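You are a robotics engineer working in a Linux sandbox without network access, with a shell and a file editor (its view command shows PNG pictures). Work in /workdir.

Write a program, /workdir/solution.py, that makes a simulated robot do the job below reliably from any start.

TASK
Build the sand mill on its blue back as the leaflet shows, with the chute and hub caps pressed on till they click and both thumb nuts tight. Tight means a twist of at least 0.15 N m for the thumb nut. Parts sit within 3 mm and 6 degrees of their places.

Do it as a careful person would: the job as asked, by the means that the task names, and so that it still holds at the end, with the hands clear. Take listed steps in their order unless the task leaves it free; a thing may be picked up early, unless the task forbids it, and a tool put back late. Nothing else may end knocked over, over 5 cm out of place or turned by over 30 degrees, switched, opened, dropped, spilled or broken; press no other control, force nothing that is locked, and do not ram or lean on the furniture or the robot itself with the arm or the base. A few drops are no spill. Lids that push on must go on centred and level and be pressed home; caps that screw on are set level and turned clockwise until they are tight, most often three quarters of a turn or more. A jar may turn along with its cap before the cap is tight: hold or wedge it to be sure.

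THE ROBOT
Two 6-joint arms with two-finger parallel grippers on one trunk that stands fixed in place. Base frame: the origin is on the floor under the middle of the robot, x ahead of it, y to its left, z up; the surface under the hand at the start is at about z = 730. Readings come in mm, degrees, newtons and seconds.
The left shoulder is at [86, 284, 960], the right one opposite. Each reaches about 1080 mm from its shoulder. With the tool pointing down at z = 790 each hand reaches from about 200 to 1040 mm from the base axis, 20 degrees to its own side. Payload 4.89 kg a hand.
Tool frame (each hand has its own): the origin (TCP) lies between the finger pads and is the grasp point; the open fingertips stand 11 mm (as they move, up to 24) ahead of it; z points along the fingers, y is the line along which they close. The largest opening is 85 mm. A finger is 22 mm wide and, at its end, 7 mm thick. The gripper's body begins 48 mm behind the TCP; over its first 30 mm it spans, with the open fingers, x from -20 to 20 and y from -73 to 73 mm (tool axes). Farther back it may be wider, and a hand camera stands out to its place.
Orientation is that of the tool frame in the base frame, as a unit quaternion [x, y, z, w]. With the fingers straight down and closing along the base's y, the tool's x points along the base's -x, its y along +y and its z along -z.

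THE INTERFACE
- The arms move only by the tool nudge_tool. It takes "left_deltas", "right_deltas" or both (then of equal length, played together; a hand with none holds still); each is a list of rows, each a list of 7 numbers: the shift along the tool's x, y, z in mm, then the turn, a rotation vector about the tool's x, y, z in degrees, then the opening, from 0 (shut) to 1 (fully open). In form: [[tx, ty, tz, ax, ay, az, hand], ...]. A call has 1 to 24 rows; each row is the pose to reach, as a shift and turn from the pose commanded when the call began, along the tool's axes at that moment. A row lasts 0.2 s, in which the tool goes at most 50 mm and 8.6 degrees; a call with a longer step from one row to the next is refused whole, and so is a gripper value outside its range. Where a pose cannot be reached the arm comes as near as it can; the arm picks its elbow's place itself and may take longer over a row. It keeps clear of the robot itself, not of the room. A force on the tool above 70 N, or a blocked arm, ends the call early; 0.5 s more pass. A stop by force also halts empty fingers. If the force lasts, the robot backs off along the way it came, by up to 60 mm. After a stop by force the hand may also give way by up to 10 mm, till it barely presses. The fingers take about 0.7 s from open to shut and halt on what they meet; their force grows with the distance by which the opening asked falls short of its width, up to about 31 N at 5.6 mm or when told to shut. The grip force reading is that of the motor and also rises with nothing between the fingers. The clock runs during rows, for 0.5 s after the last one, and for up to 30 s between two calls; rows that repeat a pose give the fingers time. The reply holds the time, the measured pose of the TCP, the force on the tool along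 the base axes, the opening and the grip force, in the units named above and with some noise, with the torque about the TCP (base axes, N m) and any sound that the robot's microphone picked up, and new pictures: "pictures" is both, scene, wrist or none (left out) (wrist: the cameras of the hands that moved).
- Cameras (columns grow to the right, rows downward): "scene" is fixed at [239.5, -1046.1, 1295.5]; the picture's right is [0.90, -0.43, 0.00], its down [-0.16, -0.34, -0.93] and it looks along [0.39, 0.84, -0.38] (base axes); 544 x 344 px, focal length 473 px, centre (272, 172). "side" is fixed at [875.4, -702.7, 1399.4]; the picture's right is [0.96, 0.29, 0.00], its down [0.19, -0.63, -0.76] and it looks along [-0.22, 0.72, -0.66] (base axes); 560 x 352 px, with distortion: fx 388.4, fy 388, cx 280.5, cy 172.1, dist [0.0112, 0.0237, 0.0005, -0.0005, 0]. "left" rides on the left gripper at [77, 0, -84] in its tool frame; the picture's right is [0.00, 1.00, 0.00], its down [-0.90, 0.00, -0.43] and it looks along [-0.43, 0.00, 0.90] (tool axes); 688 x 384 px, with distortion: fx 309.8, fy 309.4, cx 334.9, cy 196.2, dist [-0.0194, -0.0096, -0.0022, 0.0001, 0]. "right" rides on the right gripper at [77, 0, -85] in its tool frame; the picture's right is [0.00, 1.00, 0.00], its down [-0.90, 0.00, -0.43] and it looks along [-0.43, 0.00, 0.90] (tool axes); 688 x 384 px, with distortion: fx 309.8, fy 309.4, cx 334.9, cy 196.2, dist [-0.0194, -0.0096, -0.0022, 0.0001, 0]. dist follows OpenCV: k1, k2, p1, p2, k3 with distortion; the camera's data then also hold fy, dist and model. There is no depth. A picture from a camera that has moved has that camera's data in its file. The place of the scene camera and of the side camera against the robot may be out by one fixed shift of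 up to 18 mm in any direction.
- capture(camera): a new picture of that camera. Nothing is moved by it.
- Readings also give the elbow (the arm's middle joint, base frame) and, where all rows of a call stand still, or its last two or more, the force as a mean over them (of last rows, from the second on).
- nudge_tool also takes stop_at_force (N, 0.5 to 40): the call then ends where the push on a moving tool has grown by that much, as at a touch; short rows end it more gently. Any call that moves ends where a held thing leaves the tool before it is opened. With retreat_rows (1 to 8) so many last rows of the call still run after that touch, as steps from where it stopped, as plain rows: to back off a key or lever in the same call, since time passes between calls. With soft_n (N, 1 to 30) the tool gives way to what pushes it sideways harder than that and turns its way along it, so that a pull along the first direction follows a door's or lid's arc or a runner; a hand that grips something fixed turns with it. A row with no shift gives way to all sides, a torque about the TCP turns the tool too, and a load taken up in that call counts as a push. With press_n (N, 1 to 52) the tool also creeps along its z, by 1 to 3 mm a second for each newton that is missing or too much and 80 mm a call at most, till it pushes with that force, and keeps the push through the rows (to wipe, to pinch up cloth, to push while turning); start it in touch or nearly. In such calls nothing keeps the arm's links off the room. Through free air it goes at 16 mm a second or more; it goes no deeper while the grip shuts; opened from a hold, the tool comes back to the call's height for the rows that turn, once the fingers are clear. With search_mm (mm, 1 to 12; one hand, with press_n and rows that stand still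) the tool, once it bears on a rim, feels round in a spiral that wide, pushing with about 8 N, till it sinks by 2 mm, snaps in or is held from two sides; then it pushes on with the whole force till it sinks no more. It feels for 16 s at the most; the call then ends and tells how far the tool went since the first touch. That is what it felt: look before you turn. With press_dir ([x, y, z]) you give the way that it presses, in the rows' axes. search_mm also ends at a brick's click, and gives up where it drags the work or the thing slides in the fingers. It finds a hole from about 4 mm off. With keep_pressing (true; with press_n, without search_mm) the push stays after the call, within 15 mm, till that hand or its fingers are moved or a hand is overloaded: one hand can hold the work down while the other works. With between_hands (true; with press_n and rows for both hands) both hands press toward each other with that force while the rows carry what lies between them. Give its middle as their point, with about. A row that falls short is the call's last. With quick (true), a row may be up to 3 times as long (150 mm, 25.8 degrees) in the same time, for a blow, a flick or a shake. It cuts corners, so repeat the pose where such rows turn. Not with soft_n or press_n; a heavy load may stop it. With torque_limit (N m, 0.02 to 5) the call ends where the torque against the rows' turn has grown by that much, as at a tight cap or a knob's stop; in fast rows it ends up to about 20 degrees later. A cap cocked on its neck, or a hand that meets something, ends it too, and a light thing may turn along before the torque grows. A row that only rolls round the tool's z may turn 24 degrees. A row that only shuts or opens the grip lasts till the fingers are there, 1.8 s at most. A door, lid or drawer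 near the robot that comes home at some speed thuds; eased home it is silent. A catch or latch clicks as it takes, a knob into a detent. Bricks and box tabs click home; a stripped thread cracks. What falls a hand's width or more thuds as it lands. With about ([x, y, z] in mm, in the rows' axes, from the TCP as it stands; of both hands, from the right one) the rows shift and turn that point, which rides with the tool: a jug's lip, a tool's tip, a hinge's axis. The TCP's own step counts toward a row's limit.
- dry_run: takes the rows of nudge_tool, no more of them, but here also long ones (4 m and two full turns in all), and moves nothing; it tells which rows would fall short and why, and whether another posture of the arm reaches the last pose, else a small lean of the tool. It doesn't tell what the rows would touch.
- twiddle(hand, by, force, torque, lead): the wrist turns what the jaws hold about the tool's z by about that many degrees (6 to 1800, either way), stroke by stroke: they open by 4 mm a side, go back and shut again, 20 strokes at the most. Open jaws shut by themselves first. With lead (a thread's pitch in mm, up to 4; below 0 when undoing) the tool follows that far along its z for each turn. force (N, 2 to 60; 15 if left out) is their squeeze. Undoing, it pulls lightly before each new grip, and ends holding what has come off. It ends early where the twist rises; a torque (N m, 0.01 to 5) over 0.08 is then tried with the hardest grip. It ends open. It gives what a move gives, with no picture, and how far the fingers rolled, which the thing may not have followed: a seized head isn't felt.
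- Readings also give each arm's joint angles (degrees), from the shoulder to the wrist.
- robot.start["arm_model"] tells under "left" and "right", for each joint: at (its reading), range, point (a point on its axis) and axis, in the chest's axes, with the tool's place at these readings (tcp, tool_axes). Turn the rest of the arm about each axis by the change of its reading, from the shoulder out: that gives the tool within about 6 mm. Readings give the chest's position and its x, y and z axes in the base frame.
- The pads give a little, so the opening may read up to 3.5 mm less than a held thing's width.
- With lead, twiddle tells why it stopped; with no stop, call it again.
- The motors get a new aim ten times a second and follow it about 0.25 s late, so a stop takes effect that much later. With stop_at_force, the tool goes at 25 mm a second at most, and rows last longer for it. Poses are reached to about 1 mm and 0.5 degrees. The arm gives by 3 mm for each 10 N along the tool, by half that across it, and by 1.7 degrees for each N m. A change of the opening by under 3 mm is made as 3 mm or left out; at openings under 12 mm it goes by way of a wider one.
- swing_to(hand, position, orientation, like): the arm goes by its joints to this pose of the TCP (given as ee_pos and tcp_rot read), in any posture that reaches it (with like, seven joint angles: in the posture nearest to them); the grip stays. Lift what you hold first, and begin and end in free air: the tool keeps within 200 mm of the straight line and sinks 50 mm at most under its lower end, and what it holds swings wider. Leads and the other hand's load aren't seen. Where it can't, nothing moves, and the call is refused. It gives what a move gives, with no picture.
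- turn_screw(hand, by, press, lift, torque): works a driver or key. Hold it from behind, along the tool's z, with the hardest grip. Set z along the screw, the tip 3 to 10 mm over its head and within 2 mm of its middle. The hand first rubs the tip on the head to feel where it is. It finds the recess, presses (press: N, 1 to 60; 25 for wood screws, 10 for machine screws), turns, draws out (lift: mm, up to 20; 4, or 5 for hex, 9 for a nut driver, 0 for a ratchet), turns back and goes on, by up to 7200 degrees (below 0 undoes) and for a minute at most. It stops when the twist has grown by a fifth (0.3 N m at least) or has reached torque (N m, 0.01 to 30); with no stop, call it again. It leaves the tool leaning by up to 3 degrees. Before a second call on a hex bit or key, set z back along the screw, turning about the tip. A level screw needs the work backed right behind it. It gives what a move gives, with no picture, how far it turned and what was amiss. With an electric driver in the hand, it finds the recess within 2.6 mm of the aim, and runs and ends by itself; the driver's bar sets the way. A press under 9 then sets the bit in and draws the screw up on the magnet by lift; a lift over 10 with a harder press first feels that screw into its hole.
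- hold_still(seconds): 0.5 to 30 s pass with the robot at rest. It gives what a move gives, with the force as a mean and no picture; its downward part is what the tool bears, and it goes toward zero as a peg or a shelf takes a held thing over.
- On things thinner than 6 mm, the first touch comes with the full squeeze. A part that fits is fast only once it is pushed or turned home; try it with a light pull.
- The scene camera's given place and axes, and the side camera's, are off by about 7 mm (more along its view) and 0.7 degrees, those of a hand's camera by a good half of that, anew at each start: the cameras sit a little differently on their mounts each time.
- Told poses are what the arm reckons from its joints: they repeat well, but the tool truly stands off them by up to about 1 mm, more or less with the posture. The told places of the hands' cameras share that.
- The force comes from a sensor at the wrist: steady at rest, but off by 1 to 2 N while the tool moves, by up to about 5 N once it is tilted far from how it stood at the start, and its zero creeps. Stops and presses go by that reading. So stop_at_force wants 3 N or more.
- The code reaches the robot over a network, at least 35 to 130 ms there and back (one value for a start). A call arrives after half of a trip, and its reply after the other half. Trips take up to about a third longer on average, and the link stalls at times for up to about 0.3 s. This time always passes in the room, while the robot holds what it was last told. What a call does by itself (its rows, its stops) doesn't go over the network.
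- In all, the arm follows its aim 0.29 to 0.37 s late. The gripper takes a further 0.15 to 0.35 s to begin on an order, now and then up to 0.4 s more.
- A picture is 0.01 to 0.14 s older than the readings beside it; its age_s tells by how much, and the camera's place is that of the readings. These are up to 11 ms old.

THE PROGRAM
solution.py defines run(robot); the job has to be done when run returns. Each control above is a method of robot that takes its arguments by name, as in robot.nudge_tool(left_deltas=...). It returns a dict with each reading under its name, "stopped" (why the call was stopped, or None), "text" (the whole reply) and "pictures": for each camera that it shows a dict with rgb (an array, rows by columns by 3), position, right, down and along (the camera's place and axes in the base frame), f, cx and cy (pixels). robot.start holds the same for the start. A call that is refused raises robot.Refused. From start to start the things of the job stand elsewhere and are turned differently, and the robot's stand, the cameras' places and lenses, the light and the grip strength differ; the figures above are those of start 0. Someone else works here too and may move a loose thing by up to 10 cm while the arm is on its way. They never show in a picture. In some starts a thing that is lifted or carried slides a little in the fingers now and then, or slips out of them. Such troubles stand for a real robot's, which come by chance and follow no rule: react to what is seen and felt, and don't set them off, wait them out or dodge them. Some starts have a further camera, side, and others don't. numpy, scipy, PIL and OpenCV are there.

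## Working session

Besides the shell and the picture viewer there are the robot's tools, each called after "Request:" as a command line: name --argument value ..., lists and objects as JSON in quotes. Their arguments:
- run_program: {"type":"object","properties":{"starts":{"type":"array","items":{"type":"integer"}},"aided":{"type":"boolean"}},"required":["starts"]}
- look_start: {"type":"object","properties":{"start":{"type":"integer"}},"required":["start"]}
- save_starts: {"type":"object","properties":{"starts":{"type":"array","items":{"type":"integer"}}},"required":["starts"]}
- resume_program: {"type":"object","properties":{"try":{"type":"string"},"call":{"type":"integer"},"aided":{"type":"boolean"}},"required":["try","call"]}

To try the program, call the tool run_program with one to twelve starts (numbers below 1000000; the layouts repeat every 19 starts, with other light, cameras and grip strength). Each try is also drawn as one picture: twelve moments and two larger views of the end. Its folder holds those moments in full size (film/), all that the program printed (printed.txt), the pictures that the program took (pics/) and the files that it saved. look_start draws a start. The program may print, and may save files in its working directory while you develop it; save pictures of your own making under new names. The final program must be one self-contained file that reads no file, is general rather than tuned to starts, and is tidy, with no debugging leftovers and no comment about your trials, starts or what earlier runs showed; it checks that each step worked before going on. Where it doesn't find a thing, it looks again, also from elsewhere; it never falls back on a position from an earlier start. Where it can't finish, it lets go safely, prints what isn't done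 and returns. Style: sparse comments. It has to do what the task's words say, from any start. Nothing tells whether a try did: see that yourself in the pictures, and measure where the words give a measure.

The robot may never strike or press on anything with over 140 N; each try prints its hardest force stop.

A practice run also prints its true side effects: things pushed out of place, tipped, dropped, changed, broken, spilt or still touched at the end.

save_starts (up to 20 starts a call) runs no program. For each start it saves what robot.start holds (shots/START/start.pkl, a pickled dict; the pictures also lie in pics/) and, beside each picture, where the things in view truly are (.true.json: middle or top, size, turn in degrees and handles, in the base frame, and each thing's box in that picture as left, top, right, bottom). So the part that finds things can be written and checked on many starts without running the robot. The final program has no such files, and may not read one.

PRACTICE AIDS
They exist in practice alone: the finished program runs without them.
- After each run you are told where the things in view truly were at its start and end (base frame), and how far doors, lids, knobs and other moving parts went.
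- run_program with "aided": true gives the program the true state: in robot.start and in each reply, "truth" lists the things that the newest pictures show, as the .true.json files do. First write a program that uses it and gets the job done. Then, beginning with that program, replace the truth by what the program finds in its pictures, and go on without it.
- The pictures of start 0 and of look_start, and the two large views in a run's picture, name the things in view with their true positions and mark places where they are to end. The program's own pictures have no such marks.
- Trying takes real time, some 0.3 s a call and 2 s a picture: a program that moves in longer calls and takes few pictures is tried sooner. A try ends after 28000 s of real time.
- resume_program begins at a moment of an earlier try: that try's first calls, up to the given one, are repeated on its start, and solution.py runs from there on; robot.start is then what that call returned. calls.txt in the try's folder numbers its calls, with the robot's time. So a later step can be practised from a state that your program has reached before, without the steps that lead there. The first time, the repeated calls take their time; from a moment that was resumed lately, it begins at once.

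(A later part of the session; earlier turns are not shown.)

Request:
run_program --starts '[76,77,78,79,81,82,83,84]' --aided true

```text
start 76: the program ran to its end; ended at 539 s after 355 calls; force stops 0; side effects: none; picture: runs/020_start76/film.png
truly, at the start (base frame, mm): sand mill back middle [760.0, 83.0, 762.0], turned -91.0 degrees; cross bar middle [748.0, -209.0, 748.0], turned -88.0 degrees; steel axle middle [677.0, 389.0, 760.0], turned -90.0 degrees; red paddle wheel middle [866.0, 279.0, 749.0], turned 28.0 degrees; steel axle middle [677.0, 339.0, 760.0], turned -90.0 degrees; yellow paddle wheel middle [850.0, 390.0, 749.0], turned -73.0 degrees; steel axle middle [677.0, 289.0, 760.0], turned -90.0 degrees; green paddle wheel middle [770.0, 302.0, 749.0], turned -159.0 degrees; sand hopper middle [980.0, -258.0, 750.0], turned -105.0 degrees; mill foot middle [764.0, -327.0, 754.0], turned -88.0 degrees; hub cap middle [770.0, 368.0, 740.0], turned 41.0 degrees; hub cap middle [789.0, 214.0, 740.0], turned 76.0 degrees; hub cap middle [689.0, 257.0, 740.0], turned -56.0 degrees; sand chute middle [702.0, -367.0, 751.0], turned -88.0 degrees; thumb nut middle [699.0, -279.0, 741.0], turned -121.0 degrees; thumb nut middle [657.0, -358.0, 741.0], turned -88.0 degrees
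truly, at the end (base frame, mm): sand mill back middle [723.0, 3.0, 762.0], turned -93.0 degrees; cross bar middle [715.0, 13.0, 782.0], turned -93.0 degrees; steel axle middle [709.0, 18.0, 761.0], turned -122.0 degrees; red paddle wheel middle [760.0, -10.0, 758.0], turned -34.0 degrees; steel axle middle [656.0, -5.0, 761.0], turned -108.0 degrees; yellow paddle wheel middle [710.0, 18.0, 758.0], turned -138.0 degrees; steel axle middle [760.0, -11.0, 761.0], turned -107.0 degrees; green paddle wheel middle [656.0, -6.0, 758.0], turned -168.0 degrees; sand hopper middle [820.0, -2.0, 755.0], turned -93.0 degrees; mill foot middle [614.0, 9.0, 755.0], turned -93.0 degrees; hub cap middle [770.0, 368.0, 740.0], turned 41.0 degrees; hub cap middle [789.0, 214.0, 740.0], turned 76.0 degrees; hub cap middle [689.0, 257.0, 740.0], turned -56.0 degrees; sand chute middle [760.0, 34.0, 752.0], turned -93.0 degrees; thumb nut middle [699.0, -279.0, 741.0], turned -121.0 degrees; thumb nut middle [657.0, -358.0, 741.0], turned -88.0 degrees
Trying again: the axle did not go onto its seat.
END 5 left; t 539 real 754

start 77: the program ran to its end; ended at 700 s after 454 calls; force stops 0; side effects: none; picture: runs/020_start77/film.png
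truly, at the start (base frame, mm): sand mill back middle [732.0, 129.0, 762.0], turned 73.0 degrees; cross bar middle [761.0, -145.0, 748.0], turned -73.0 degrees; steel axle middle [673.0, 441.0, 760.0], turned -90.0 degrees; red paddle wheel middle [843.0, 291.0, 749.0], turned -90.0 degrees; steel axle middle [673.0, 391.0, 760.0], turned -90.0 degrees; yellow paddle wheel middle [846.0, 441.0, 749.0], turned -73.0 degrees; steel axle middle [673.0, 341.0, 760.0], turned -90.0 degrees; green paddle wheel middle [841.0, 365.0, 749.0], turned -179.0 degrees; sand hopper middle [883.0, -204.0, 754.0], turned 113.0 degrees; mill foot middle [807.0, -255.0, 754.0], turned -73.0 degrees; hub cap middle [766.0, 439.0, 740.0], turned 136.0 degrees; hub cap middle [775.0, 262.0, 740.0], turned -161.0 degrees; hub cap middle [717.0, 291.0, 740.0], turned 81.0 degrees; sand chute middle [757.0, -310.0, 751.0], turned -73.0 degrees; thumb nut middle [756.0, -224.0, 741.0], turned 9.0 degrees; thumb nut middle [711.0, -313.0, 741.0], turned -73.0 degrees
truly, at the end (base frame, mm): sand mill back middle [729.0, 97.0, 762.0], turned 44.0 degrees; cross bar middle [728.0, 84.0, 781.0], turned 44.0 degrees; steel axle middle [711.0, 133.0, 761.0], turned -108.0 degrees; red paddle wheel middle [711.0, 134.0, 758.0], turned -137.0 degrees; steel axle middle [728.0, 77.0, 761.0], turned -121.0 degrees; yellow paddle wheel middle [729.0, 77.0, 758.0], turned -146.0 degrees; steel axle middle [784.0, 58.0, 761.0], turned -106.0 degrees; green paddle wheel middle [783.0, 59.0, 758.0], turned 155.0 degrees; sand hopper middle [661.0, 167.0, 755.0], turned 44.0 degrees; mill foot middle [804.0, 19.0, 755.0], turned 44.0 degrees; hub cap middle [766.0, 439.0, 740.0], turned 136.0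 degrees; hub cap middle [775.0, 262.0, 740.0], turned -161.0 degrees; hub cap middle [717.0, 291.0, 740.0], turned 81.0 degrees; sand chute middle [680.0, 100.0, 752.0], turned 44.0 degrees; thumb nut middle [756.0, -224.0, 741.0], turned 9.0 degrees; thumb nut middle [711.0, -313.0, 741.0], turned -73.0 degrees
Trying again: the right arm was stopped: stopped in row 3 (right hand): the force on the tool changed by as mu
Trying again: the right arm was stopped: stopped in row 6 (right hand): the force on the tool changed by as mu
END 5 left; t 700 real 1098

start 78: the program ran to its end; ended at 834 s after 527 calls; force stops 0; side effects: none; picture: runs/020_start78/film.png
truly, at the start (base frame, mm): sand mill back middle [741.0, 20.0, 762.0], turned 40.0 degrees; cross bar middle [810.0, -195.0, 748.0], turned -95.0 degrees; steel axle middle [666.0, 395.0, 760.0], turned -86.0 degrees; red paddle wheel middle [847.0, 258.0, 749.0], turned -86.0 degrees; steel axle middle [669.0, 345.0, 760.0], turned -86.0 degrees; yellow paddle wheel middle [860.0, 425.0, 749.0], turned 69.0 degrees; steel axle middle [673.0, 295.0, 760.0], turned -86.0 degrees; green paddle wheel middle [758.0, 366.0, 749.0], turned 168.0 degrees; sand hopper middle [880.0, -324.0, 754.0], turned -95.0 degrees; mill foot middle [810.0, -314.0, 754.0], turned -95.0 degrees; hub cap middle [720.0, 436.0, 740.0], turned -113.0 degrees; hub cap middle [706.0, 277.0, 740.0], turned -139.0 degrees; hub cap middle [683.0, 236.0, 740.0], turned -86.0 degrees; sand chute middle [744.0, -345.0, 751.0], turned -95.0 degrees; thumb nut middle [755.0, -279.0, 741.0], turned -128.0 degrees; thumb nut middle [700.0, -330.0, 741.0], turned -95.0 degrees
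truly, at the end (base frame, mm): sand mill back middle [741.0, 20.0, 762.0], turned 40.0 degrees; cross bar middle [810.0, -195.0, 748.0], turned -95.0 degrees; steel axle middle [793.0, -22.0, 761.0], turned -125.0 degrees; red paddle wheel middle [726.0, 57.0, 758.0], turned 160.0 degrees; steel axle middle [740.0, 1.0, 761.0], turned -110.0 degrees; yellow paddle wheel middle [740.0, 1.0, 758.0], turned 41.0 degrees; steel axle middle [726.0, 57.0, 761.0], turned -110.0 degrees; green paddle wheel middle [793.0, -22.0, 758.0], turned 160.0 degrees; sand hopper middle [679.0, 95.0, 755.0], turned 40.0 degrees; mill foot middle [813.0, -63.0, 755.0], turned 40.0 degrees; hub cap middle [720.0, 436.0, 740.0], turned -113.0 degrees; hub cap middle [706.0, 277.0, 740.0], turned -139.0 degrees; hub cap middle [683.0, 236.0, 740.0], turned -86.0 degrees; sand chute middle [693.0, 27.0, 752.0], turned 40.0 degrees; thumb nut middle [755.0, -279.0, 741.0], turned -128.0 degrees; thumb nut middle [700.0, -330.0, 741.0], turned -95.0 degrees
Trying again: the hopper slipped out of the hand.
Trying again: the part was not found.
Trying again: the part was not found.
Trying again: the part was not found.
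Trying again: the part was not found.
Trying again: the part was not found.
Gave up: the part was not found. Not done: bar, nut, nut, cap, cap, cap.
END 6 left; t 834 real 1097

start 79: the program ran to its end; ended at 432 s after 270 calls; force stops 0; side effects: none; picture: runs/020_start79/film.png
truly, at the start (base frame, mm): sand mill back middle [593.0, 550.0, 762.0], turned 148.0 degrees; cross bar middle [762.0, 333.0, 748.0], turned -39.0 degrees; steel axle middle [270.0, 682.0, 760.0], turned -45.0 degrees; red paddle wheel middle [517.0, 691.0, 749.0], turned -43.0 degrees; steel axle middle [305.0, 646.0, 760.0], turned -45.0 degrees; yellow paddle wheel middle [382.0, 829.0, 749.0], turned 83.0 degrees; steel axle middle [341.0, 611.0, 760.0], turned -45.0 degrees; green paddle wheel middle [456.0, 752.0, 749.0], turned -87.0 degrees; sand hopper middle [902.0, 333.0, 754.0], turned -22.0 degrees; mill foot middle [861.0, 266.0, 754.0], turned -39.0 degrees; hub cap middle [397.0, 714.0, 740.0], turned 58.0 degrees; hub cap middle [492.0, 651.0, 740.0], turned 179.0 degrees; hub cap middle [402.0, 554.0, 740.0], turned 81.0 degrees; sand chute middle [850.0, 193.0, 751.0], turned -39.0 degrees; thumb nut middle [615.0, 359.0, 737.0], turned 114.0 degrees; thumb nut middle [813.0, 166.0, 741.0], turned -39.0 degrees
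truly, at the end (base frame, mm): sand mill back middle [581.0, 466.0, 762.0], turned 68.0 degrees; cross bar middle [586.0, 453.0, 781.0], turned 68.0 degrees; steel axle middle [646.0, 452.0, 761.0], turned -81.0 degrees; red paddle wheel middle [550.0, 491.0, 758.0], turned -22.0 degrees; steel axle middle [550.0, 491.0, 761.0], turned -82.0 degrees; yellow paddle wheel middle [588.0, 446.0, 758.0], turned 9.0 degrees; steel axle middle [588.0, 447.0, 761.0], turned -67.0 degrees; green paddle wheel middle [646.0, 453.0, 758.0], turned -112.0 degrees; sand hopper middle [491.0, 502.0, 755.0], turned 68.0 degrees; mill foot middle [683.0, 425.0, 755.0], turned 68.0 degrees; hub cap middle [397.0, 714.0, 740.0], turned 58.0 degrees; hub cap middle [492.0, 651.0, 740.0], turned 179.0 degrees; hub cap middle [402.0, 554.0, 740.0], turned 81.0 degrees; sand chute middle [535.0, 448.0, 752.0], turned 68.0 degrees; thumb nut middle [615.0, 359.0, 737.0], turned 114.0 degrees; thumb nut middle [813.0, 166.0, 741.0], turned -39.0 degrees
END 5 left; t 432 real 612

start 81: the program ran to its end; ended at 476 s after 284 calls; force stops 0; side effects: none; picture: runs/020_start81/film.png
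truly, at the start (base frame, mm): sand mill back middle [787.0, 55.0, 762.0], turned 120.0 degrees; cross bar middle [764.0, -205.0, 748.0], turned -94.0 degrees; steel axle middle [668.0, 391.0, 760.0], turned -90.0 degrees; red paddle wheel middle [874.0, 221.0, 749.0], turned -62.0 degrees; steel axle middle [668.0, 341.0, 760.0], turned -90.0 degrees; yellow paddle wheel middle [859.0, 326.0, 749.0], turned 146.0 degrees; steel axle middle [668.0, 291.0, 760.0], turned -90.0 degrees; green paddle wheel middle [756.0, 330.0, 749.0], turned -171.0 degrees; sand hopper middle [834.0, -314.0, 754.0], turned 12.0 degrees; mill foot middle [766.0, -324.0, 754.0], turned -94.0 degrees; hub cap middle [789.0, 412.0, 740.0], turned -146.0 degrees; hub cap middle [760.0, 212.0, 740.0], turned -57.0 degrees; hub cap middle [699.0, 242.0, 740.0], turned -126.0 degrees; sand chute middle [700.0, -357.0, 751.0], turned -94.0 degrees; thumb nut middle [671.0, -262.0, 741.0], turned -173.0 degrees; thumb nut middle [656.0, -343.0, 741.0], turned -94.0 degrees
truly, at the end (base frame, mm): sand mill back middle [728.0, -41.0, 762.0], turned 92.0 degrees; cross bar middle [737.0, -50.0, 781.0], turned 92.0 degrees; steel axle middle [689.0, -30.0, 761.0], turned -117.0 degrees; red paddle wheel middle [690.0, -30.0, 758.0], turned -89.0 degrees; steel axle middle [793.0, -27.0, 761.0], turned -118.0 degrees; yellow paddle wheel middle [742.0, -54.0, 758.0], turned 106.0 degrees; steel axle middle [742.0, -55.0, 761.0], turned -102.0 degrees; green paddle wheel middle [793.0, -27.0, 758.0], turned -164.0 degrees; sand hopper middle [631.0, -44.0, 755.0], turned 92.0 degrees; mill foot middle [837.0, -38.0, 755.0], turned 92.0 degrees; hub cap middle [789.0, 412.0, 740.0], turned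 -146.0 degrees; hub cap middle [760.0, 212.0, 740.0], turned -57.0 degrees; hub cap middle [699.0, 242.0, 740.0], turned -126.0 degrees; sand chute middle [693.0, -75.0, 752.0], turned 92.0 degrees; thumb nut middle [671.0, -262.0, 741.0], turned -173.0 degrees; thumb nut middle [656.0, -343.0, 741.0], turned -94.0 degrees
END 5 left; t 475 real 656

start 82: the program ran to its end; ended at 738 s after 473 calls; force stops 0; side effects: none; picture: runs/020_start82/film.png
truly, at the start (base frame, mm): sand mill back middle [769.0, 95.0, 762.0], turned 109.0 degrees; cross bar middle [751.0, -143.0, 748.0], turned -85.0 degrees; steel axle middle [673.0, 441.0, 760.0], turned -90.0 degrees; red paddle wheel middle [1003.0, 478.0, 745.0], turned -88.0 degrees; steel axle middle [673.0, 391.0, 760.0], turned -90.0 degrees; yellow paddle wheel middle [854.0, 466.0, 749.0], turned 133.0 degrees; steel axle middle [673.0, 341.0, 760.0], turned -90.0 degrees; green paddle wheel middle [830.0, 384.0, 749.0], turned -15.0 degrees; sand hopper middle [842.0, -259.0, 754.0], turned -85.0 degrees; mill foot middle [771.0, -260.0, 754.0], turned -85.0 degrees; hub cap middle [649.0, 472.0, 740.0], turned -157.0 degrees; hub cap middle [774.0, 258.0, 740.0], turned -123.0 degrees; hub cap middle [727.0, 332.0, 740.0], turned 44.0 degrees; sand chute middle [711.0, -302.0, 751.0], turned -85.0 degrees; thumb nut middle [674.0, -220.0, 741.0], turned 81.0 degrees; thumb nut middle [665.0, -295.0, 741.0], turned -85.0 degrees
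truly, at the end (base frame, mm): sand mill back middle [758.0, 84.0, 762.0], turned 39.0 degrees; cross bar middle [751.0, -143.0, 748.0], turned -85.0 degrees; steel axle middle [743.0, 122.0, 761.0], turned -111.0 degrees; red paddle wheel middle [743.0, 121.0, 758.0], turned -82.0 degrees; steel axle middle [755.0, 65.0, 761.0], turned -111.0 degrees; yellow paddle wheel middle [756.0, 64.0, 758.0], turned 99.0 degrees; steel axle middle [808.0, 40.0, 761.0], turned -112.0 degrees; green paddle wheel middle [808.0, 41.0, 758.0], turned -82.0 degrees; sand hopper middle [697.0, 160.0, 755.0], turned 38.0 degrees; mill foot middle [839.0, -241.0, 744.0], turned -106.0 degrees; hub cap middle [649.0, 472.0, 740.0], turned -157.0 degrees; hub cap middle [774.0, 258.0, 740.0], turned -123.0 degrees; hub cap middle [727.0, 332.0, 740.0], turned 44.0 degrees; sand chute middle [710.0, 92.0, 752.0], turned 38.0 degrees; thumb nut middle [674.0, -220.0, 741.0], turned 81.0 degrees; thumb nut middle [665.0, -295.0, 741.0], turned -85.0 degrees
Trying again: the part was not found.
Trying again: the part was not found.
Trying again: the part was not found.
Trying again: the part was not found.
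Trying again: the part was not found.
Gave up: the part was not found. Not done: foot, bar, nut, nut, cap, cap, cap.
END 7 left; t 738 real 975

start 83: the program ran to its end; ended at 516 s after 296 calls; force stops 0; side effects: none; picture: runs/020_start83/film.png
truly, at the start (base frame, mm): sand mill back middle [907.0, 136.0, 762.0], turned 101.0 degrees; cross bar middle [864.0, -103.0, 748.0], turned -92.0 degrees; steel axle middle [773.0, 491.0, 760.0], turned -90.0 degrees; red paddle wheel middle [1057.0, 454.0, 745.0], turned -116.0 degrees; steel axle middle [773.0, 441.0, 760.0], turned -90.0 degrees; yellow paddle wheel middle [900.0, 506.0, 749.0], turned 99.0 degrees; steel axle middle [773.0, 391.0, 760.0], turned -90.0 degrees; green paddle wheel middle [908.0, 416.0, 749.0], turned -56.0 degrees; sand hopper middle [949.0, -258.0, 754.0], turned 82.0 degrees; mill foot middle [871.0, -222.0, 754.0], turned -92.0 degrees; hub cap middle [830.0, 390.0, 740.0], turned 119.0 degrees; hub cap middle [888.0, 339.0, 740.0], turned -90.0 degrees; hub cap middle [782.0, 249.0, 736.0], turned 99.0 degrees; sand chute middle [806.0, -257.0, 751.0], turned -92.0 degrees; thumb nut middle [820.0, 19.0, 737.0], turned 10.0 degrees; thumb nut middle [761.0, -244.0, 741.0], turned -92.0 degrees
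truly, at the end (base frame, mm): sand mill back middle [753.0, 100.0, 762.0], turned 8.0 degrees; cross bar middle [745.0, 89.0, 781.0], turned 8.0 degrees; steel axle middle [774.0, 36.0, 761.0], turned -112.0 degrees; red paddle wheel middle [759.0, 139.0, 758.0], turned -113.0 degrees; steel axle middle [759.0, 139.0, 761.0], turned -112.0 degrees; yellow paddle wheel middle [740.0, 83.0, 758.0], turned -52.0 degrees; steel axle middle [740.0, 84.0, 761.0], turned -112.0 degrees; green paddle wheel middle [774.0, 35.0, 758.0], turned -67.0 degrees; sand hopper middle [739.0, 196.0, 755.0], turned 8.0 degrees; mill foot middle [768.0, -9.0, 755.0], turned 8.0 degrees; hub cap middle [830.0, 390.0, 740.0], turned 119.0 degrees; hub cap middle [888.0, 339.0, 740.0], turned -90.0 degrees; hub cap middle [782.0, 249.0, 736.0], turned 99.0 degrees; sand chute middle [715.0, 130.0, 752.0], turned 7.0 degrees; thumb nut middle [816.0, 465.0, 741.0], turned 40.0 degrees; thumb nut middle [761.0, -244.0, 741.0], turned -92.0 degrees
END 5 left; t 516 real 685

start 84: the program ran to its end; ended at 479 s after 289 calls; force stops 0; side effects: none; picture: runs/020_start84/film.png
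truly, at the start (base frame, mm): sand mill back middle [900.0, 147.0, 762.0], turned 111.0 degrees; cross bar middle [868.0, -92.0, 748.0], turned -90.0 degrees; steel axle middle [773.0, 491.0, 760.0], turned -90.0 degrees; red paddle wheel middle [970.0, 321.0, 749.0], turned 87.0 degrees; steel axle middle [773.0, 441.0, 760.0], turned -90.0 degrees; yellow paddle wheel middle [946.0, 491.0, 749.0], turned -73.0 degrees; steel axle middle [773.0, 391.0, 760.0], turned -90.0 degrees; green paddle wheel middle [840.0, 405.0, 749.0], turned -146.0 degrees; sand hopper middle [949.0, -214.0, 754.0], turned -90.0 degrees; mill foot middle [878.0, -210.0, 754.0], turned -90.0 degrees; hub cap middle [843.0, 486.0, 740.0], turned -90.0 degrees; hub cap middle [912.0, 352.0, 740.0], turned 86.0 degrees; hub cap middle [822.0, 313.0, 740.0], turned -76.0 degrees; sand chute middle [815.0, -248.0, 751.0], turned -90.0 degrees; thumb nut middle [770.0, -176.0, 741.0], turned -90.0 degrees; thumb nut middle [770.0, -236.0, 741.0], turned -90.0 degrees
truly, at the end (base frame, mm): sand mill back middle [756.0, 111.0, 762.0], turned 1.0 degrees; cross bar middle [747.0, 101.0, 781.0], turned 1.0 degrees; steel axle middle [769.0, 45.0, 761.0], turned -119.0 degrees; red paddle wheel middle [767.0, 149.0, 758.0], turned 120.0 degrees; steel axle middle [768.0, 149.0, 761.0], turned -104.0 degrees; yellow paddle wheel middle [742.0, 96.0, 758.0], turned -119.0 degrees; steel axle middle [743.0, 96.0, 761.0], turned -120.0 degrees; green paddle wheel middle [769.0, 45.0, 758.0], turned 166.0 degrees; sand hopper middle [755.0, 207.0, 755.0], turned 1.0 degrees; mill foot middle [758.0, 1.0, 755.0], turned 0.0 degrees; hub cap middle [843.0, 486.0, 740.0], turned -90.0 degrees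; hub cap middle [912.0, 352.0, 740.0], turned 86.0 degrees; hub cap middle [822.0, 313.0, 740.0], turned -76.0 degrees; sand chute middle [723.0, 146.0, 752.0], turned 1.0 degrees; thumb nut middle [770.0, -176.0, 741.0], turned -90.0 degrees; thumb nut middle [770.0, -236.0, 741.0], turned -90.0 degrees
END 5 left; t 479 real 676
```

```bash
cd /workdir; wc -l src/*.py; ls runs | tail -20
```

```text
  230 src/10_geom.py
  156 src/20_parts.py
  182 src/30_fit.py
  203 src/35_find.py
  225 src/50_arm.py
  172 src/60_bench.py
  154 src/70_plan.py
  647 src/80_job.py
 1969 total
015_start38
015_start40
015_start41
015_start45
016_start57
016_start59
016_start61
016_start64
019_start60
019_start70
019_start76
019_start83
020_start76
020_start77
020_start78
020_start79
020_start81
020_start82
020_start83
020_start84
```

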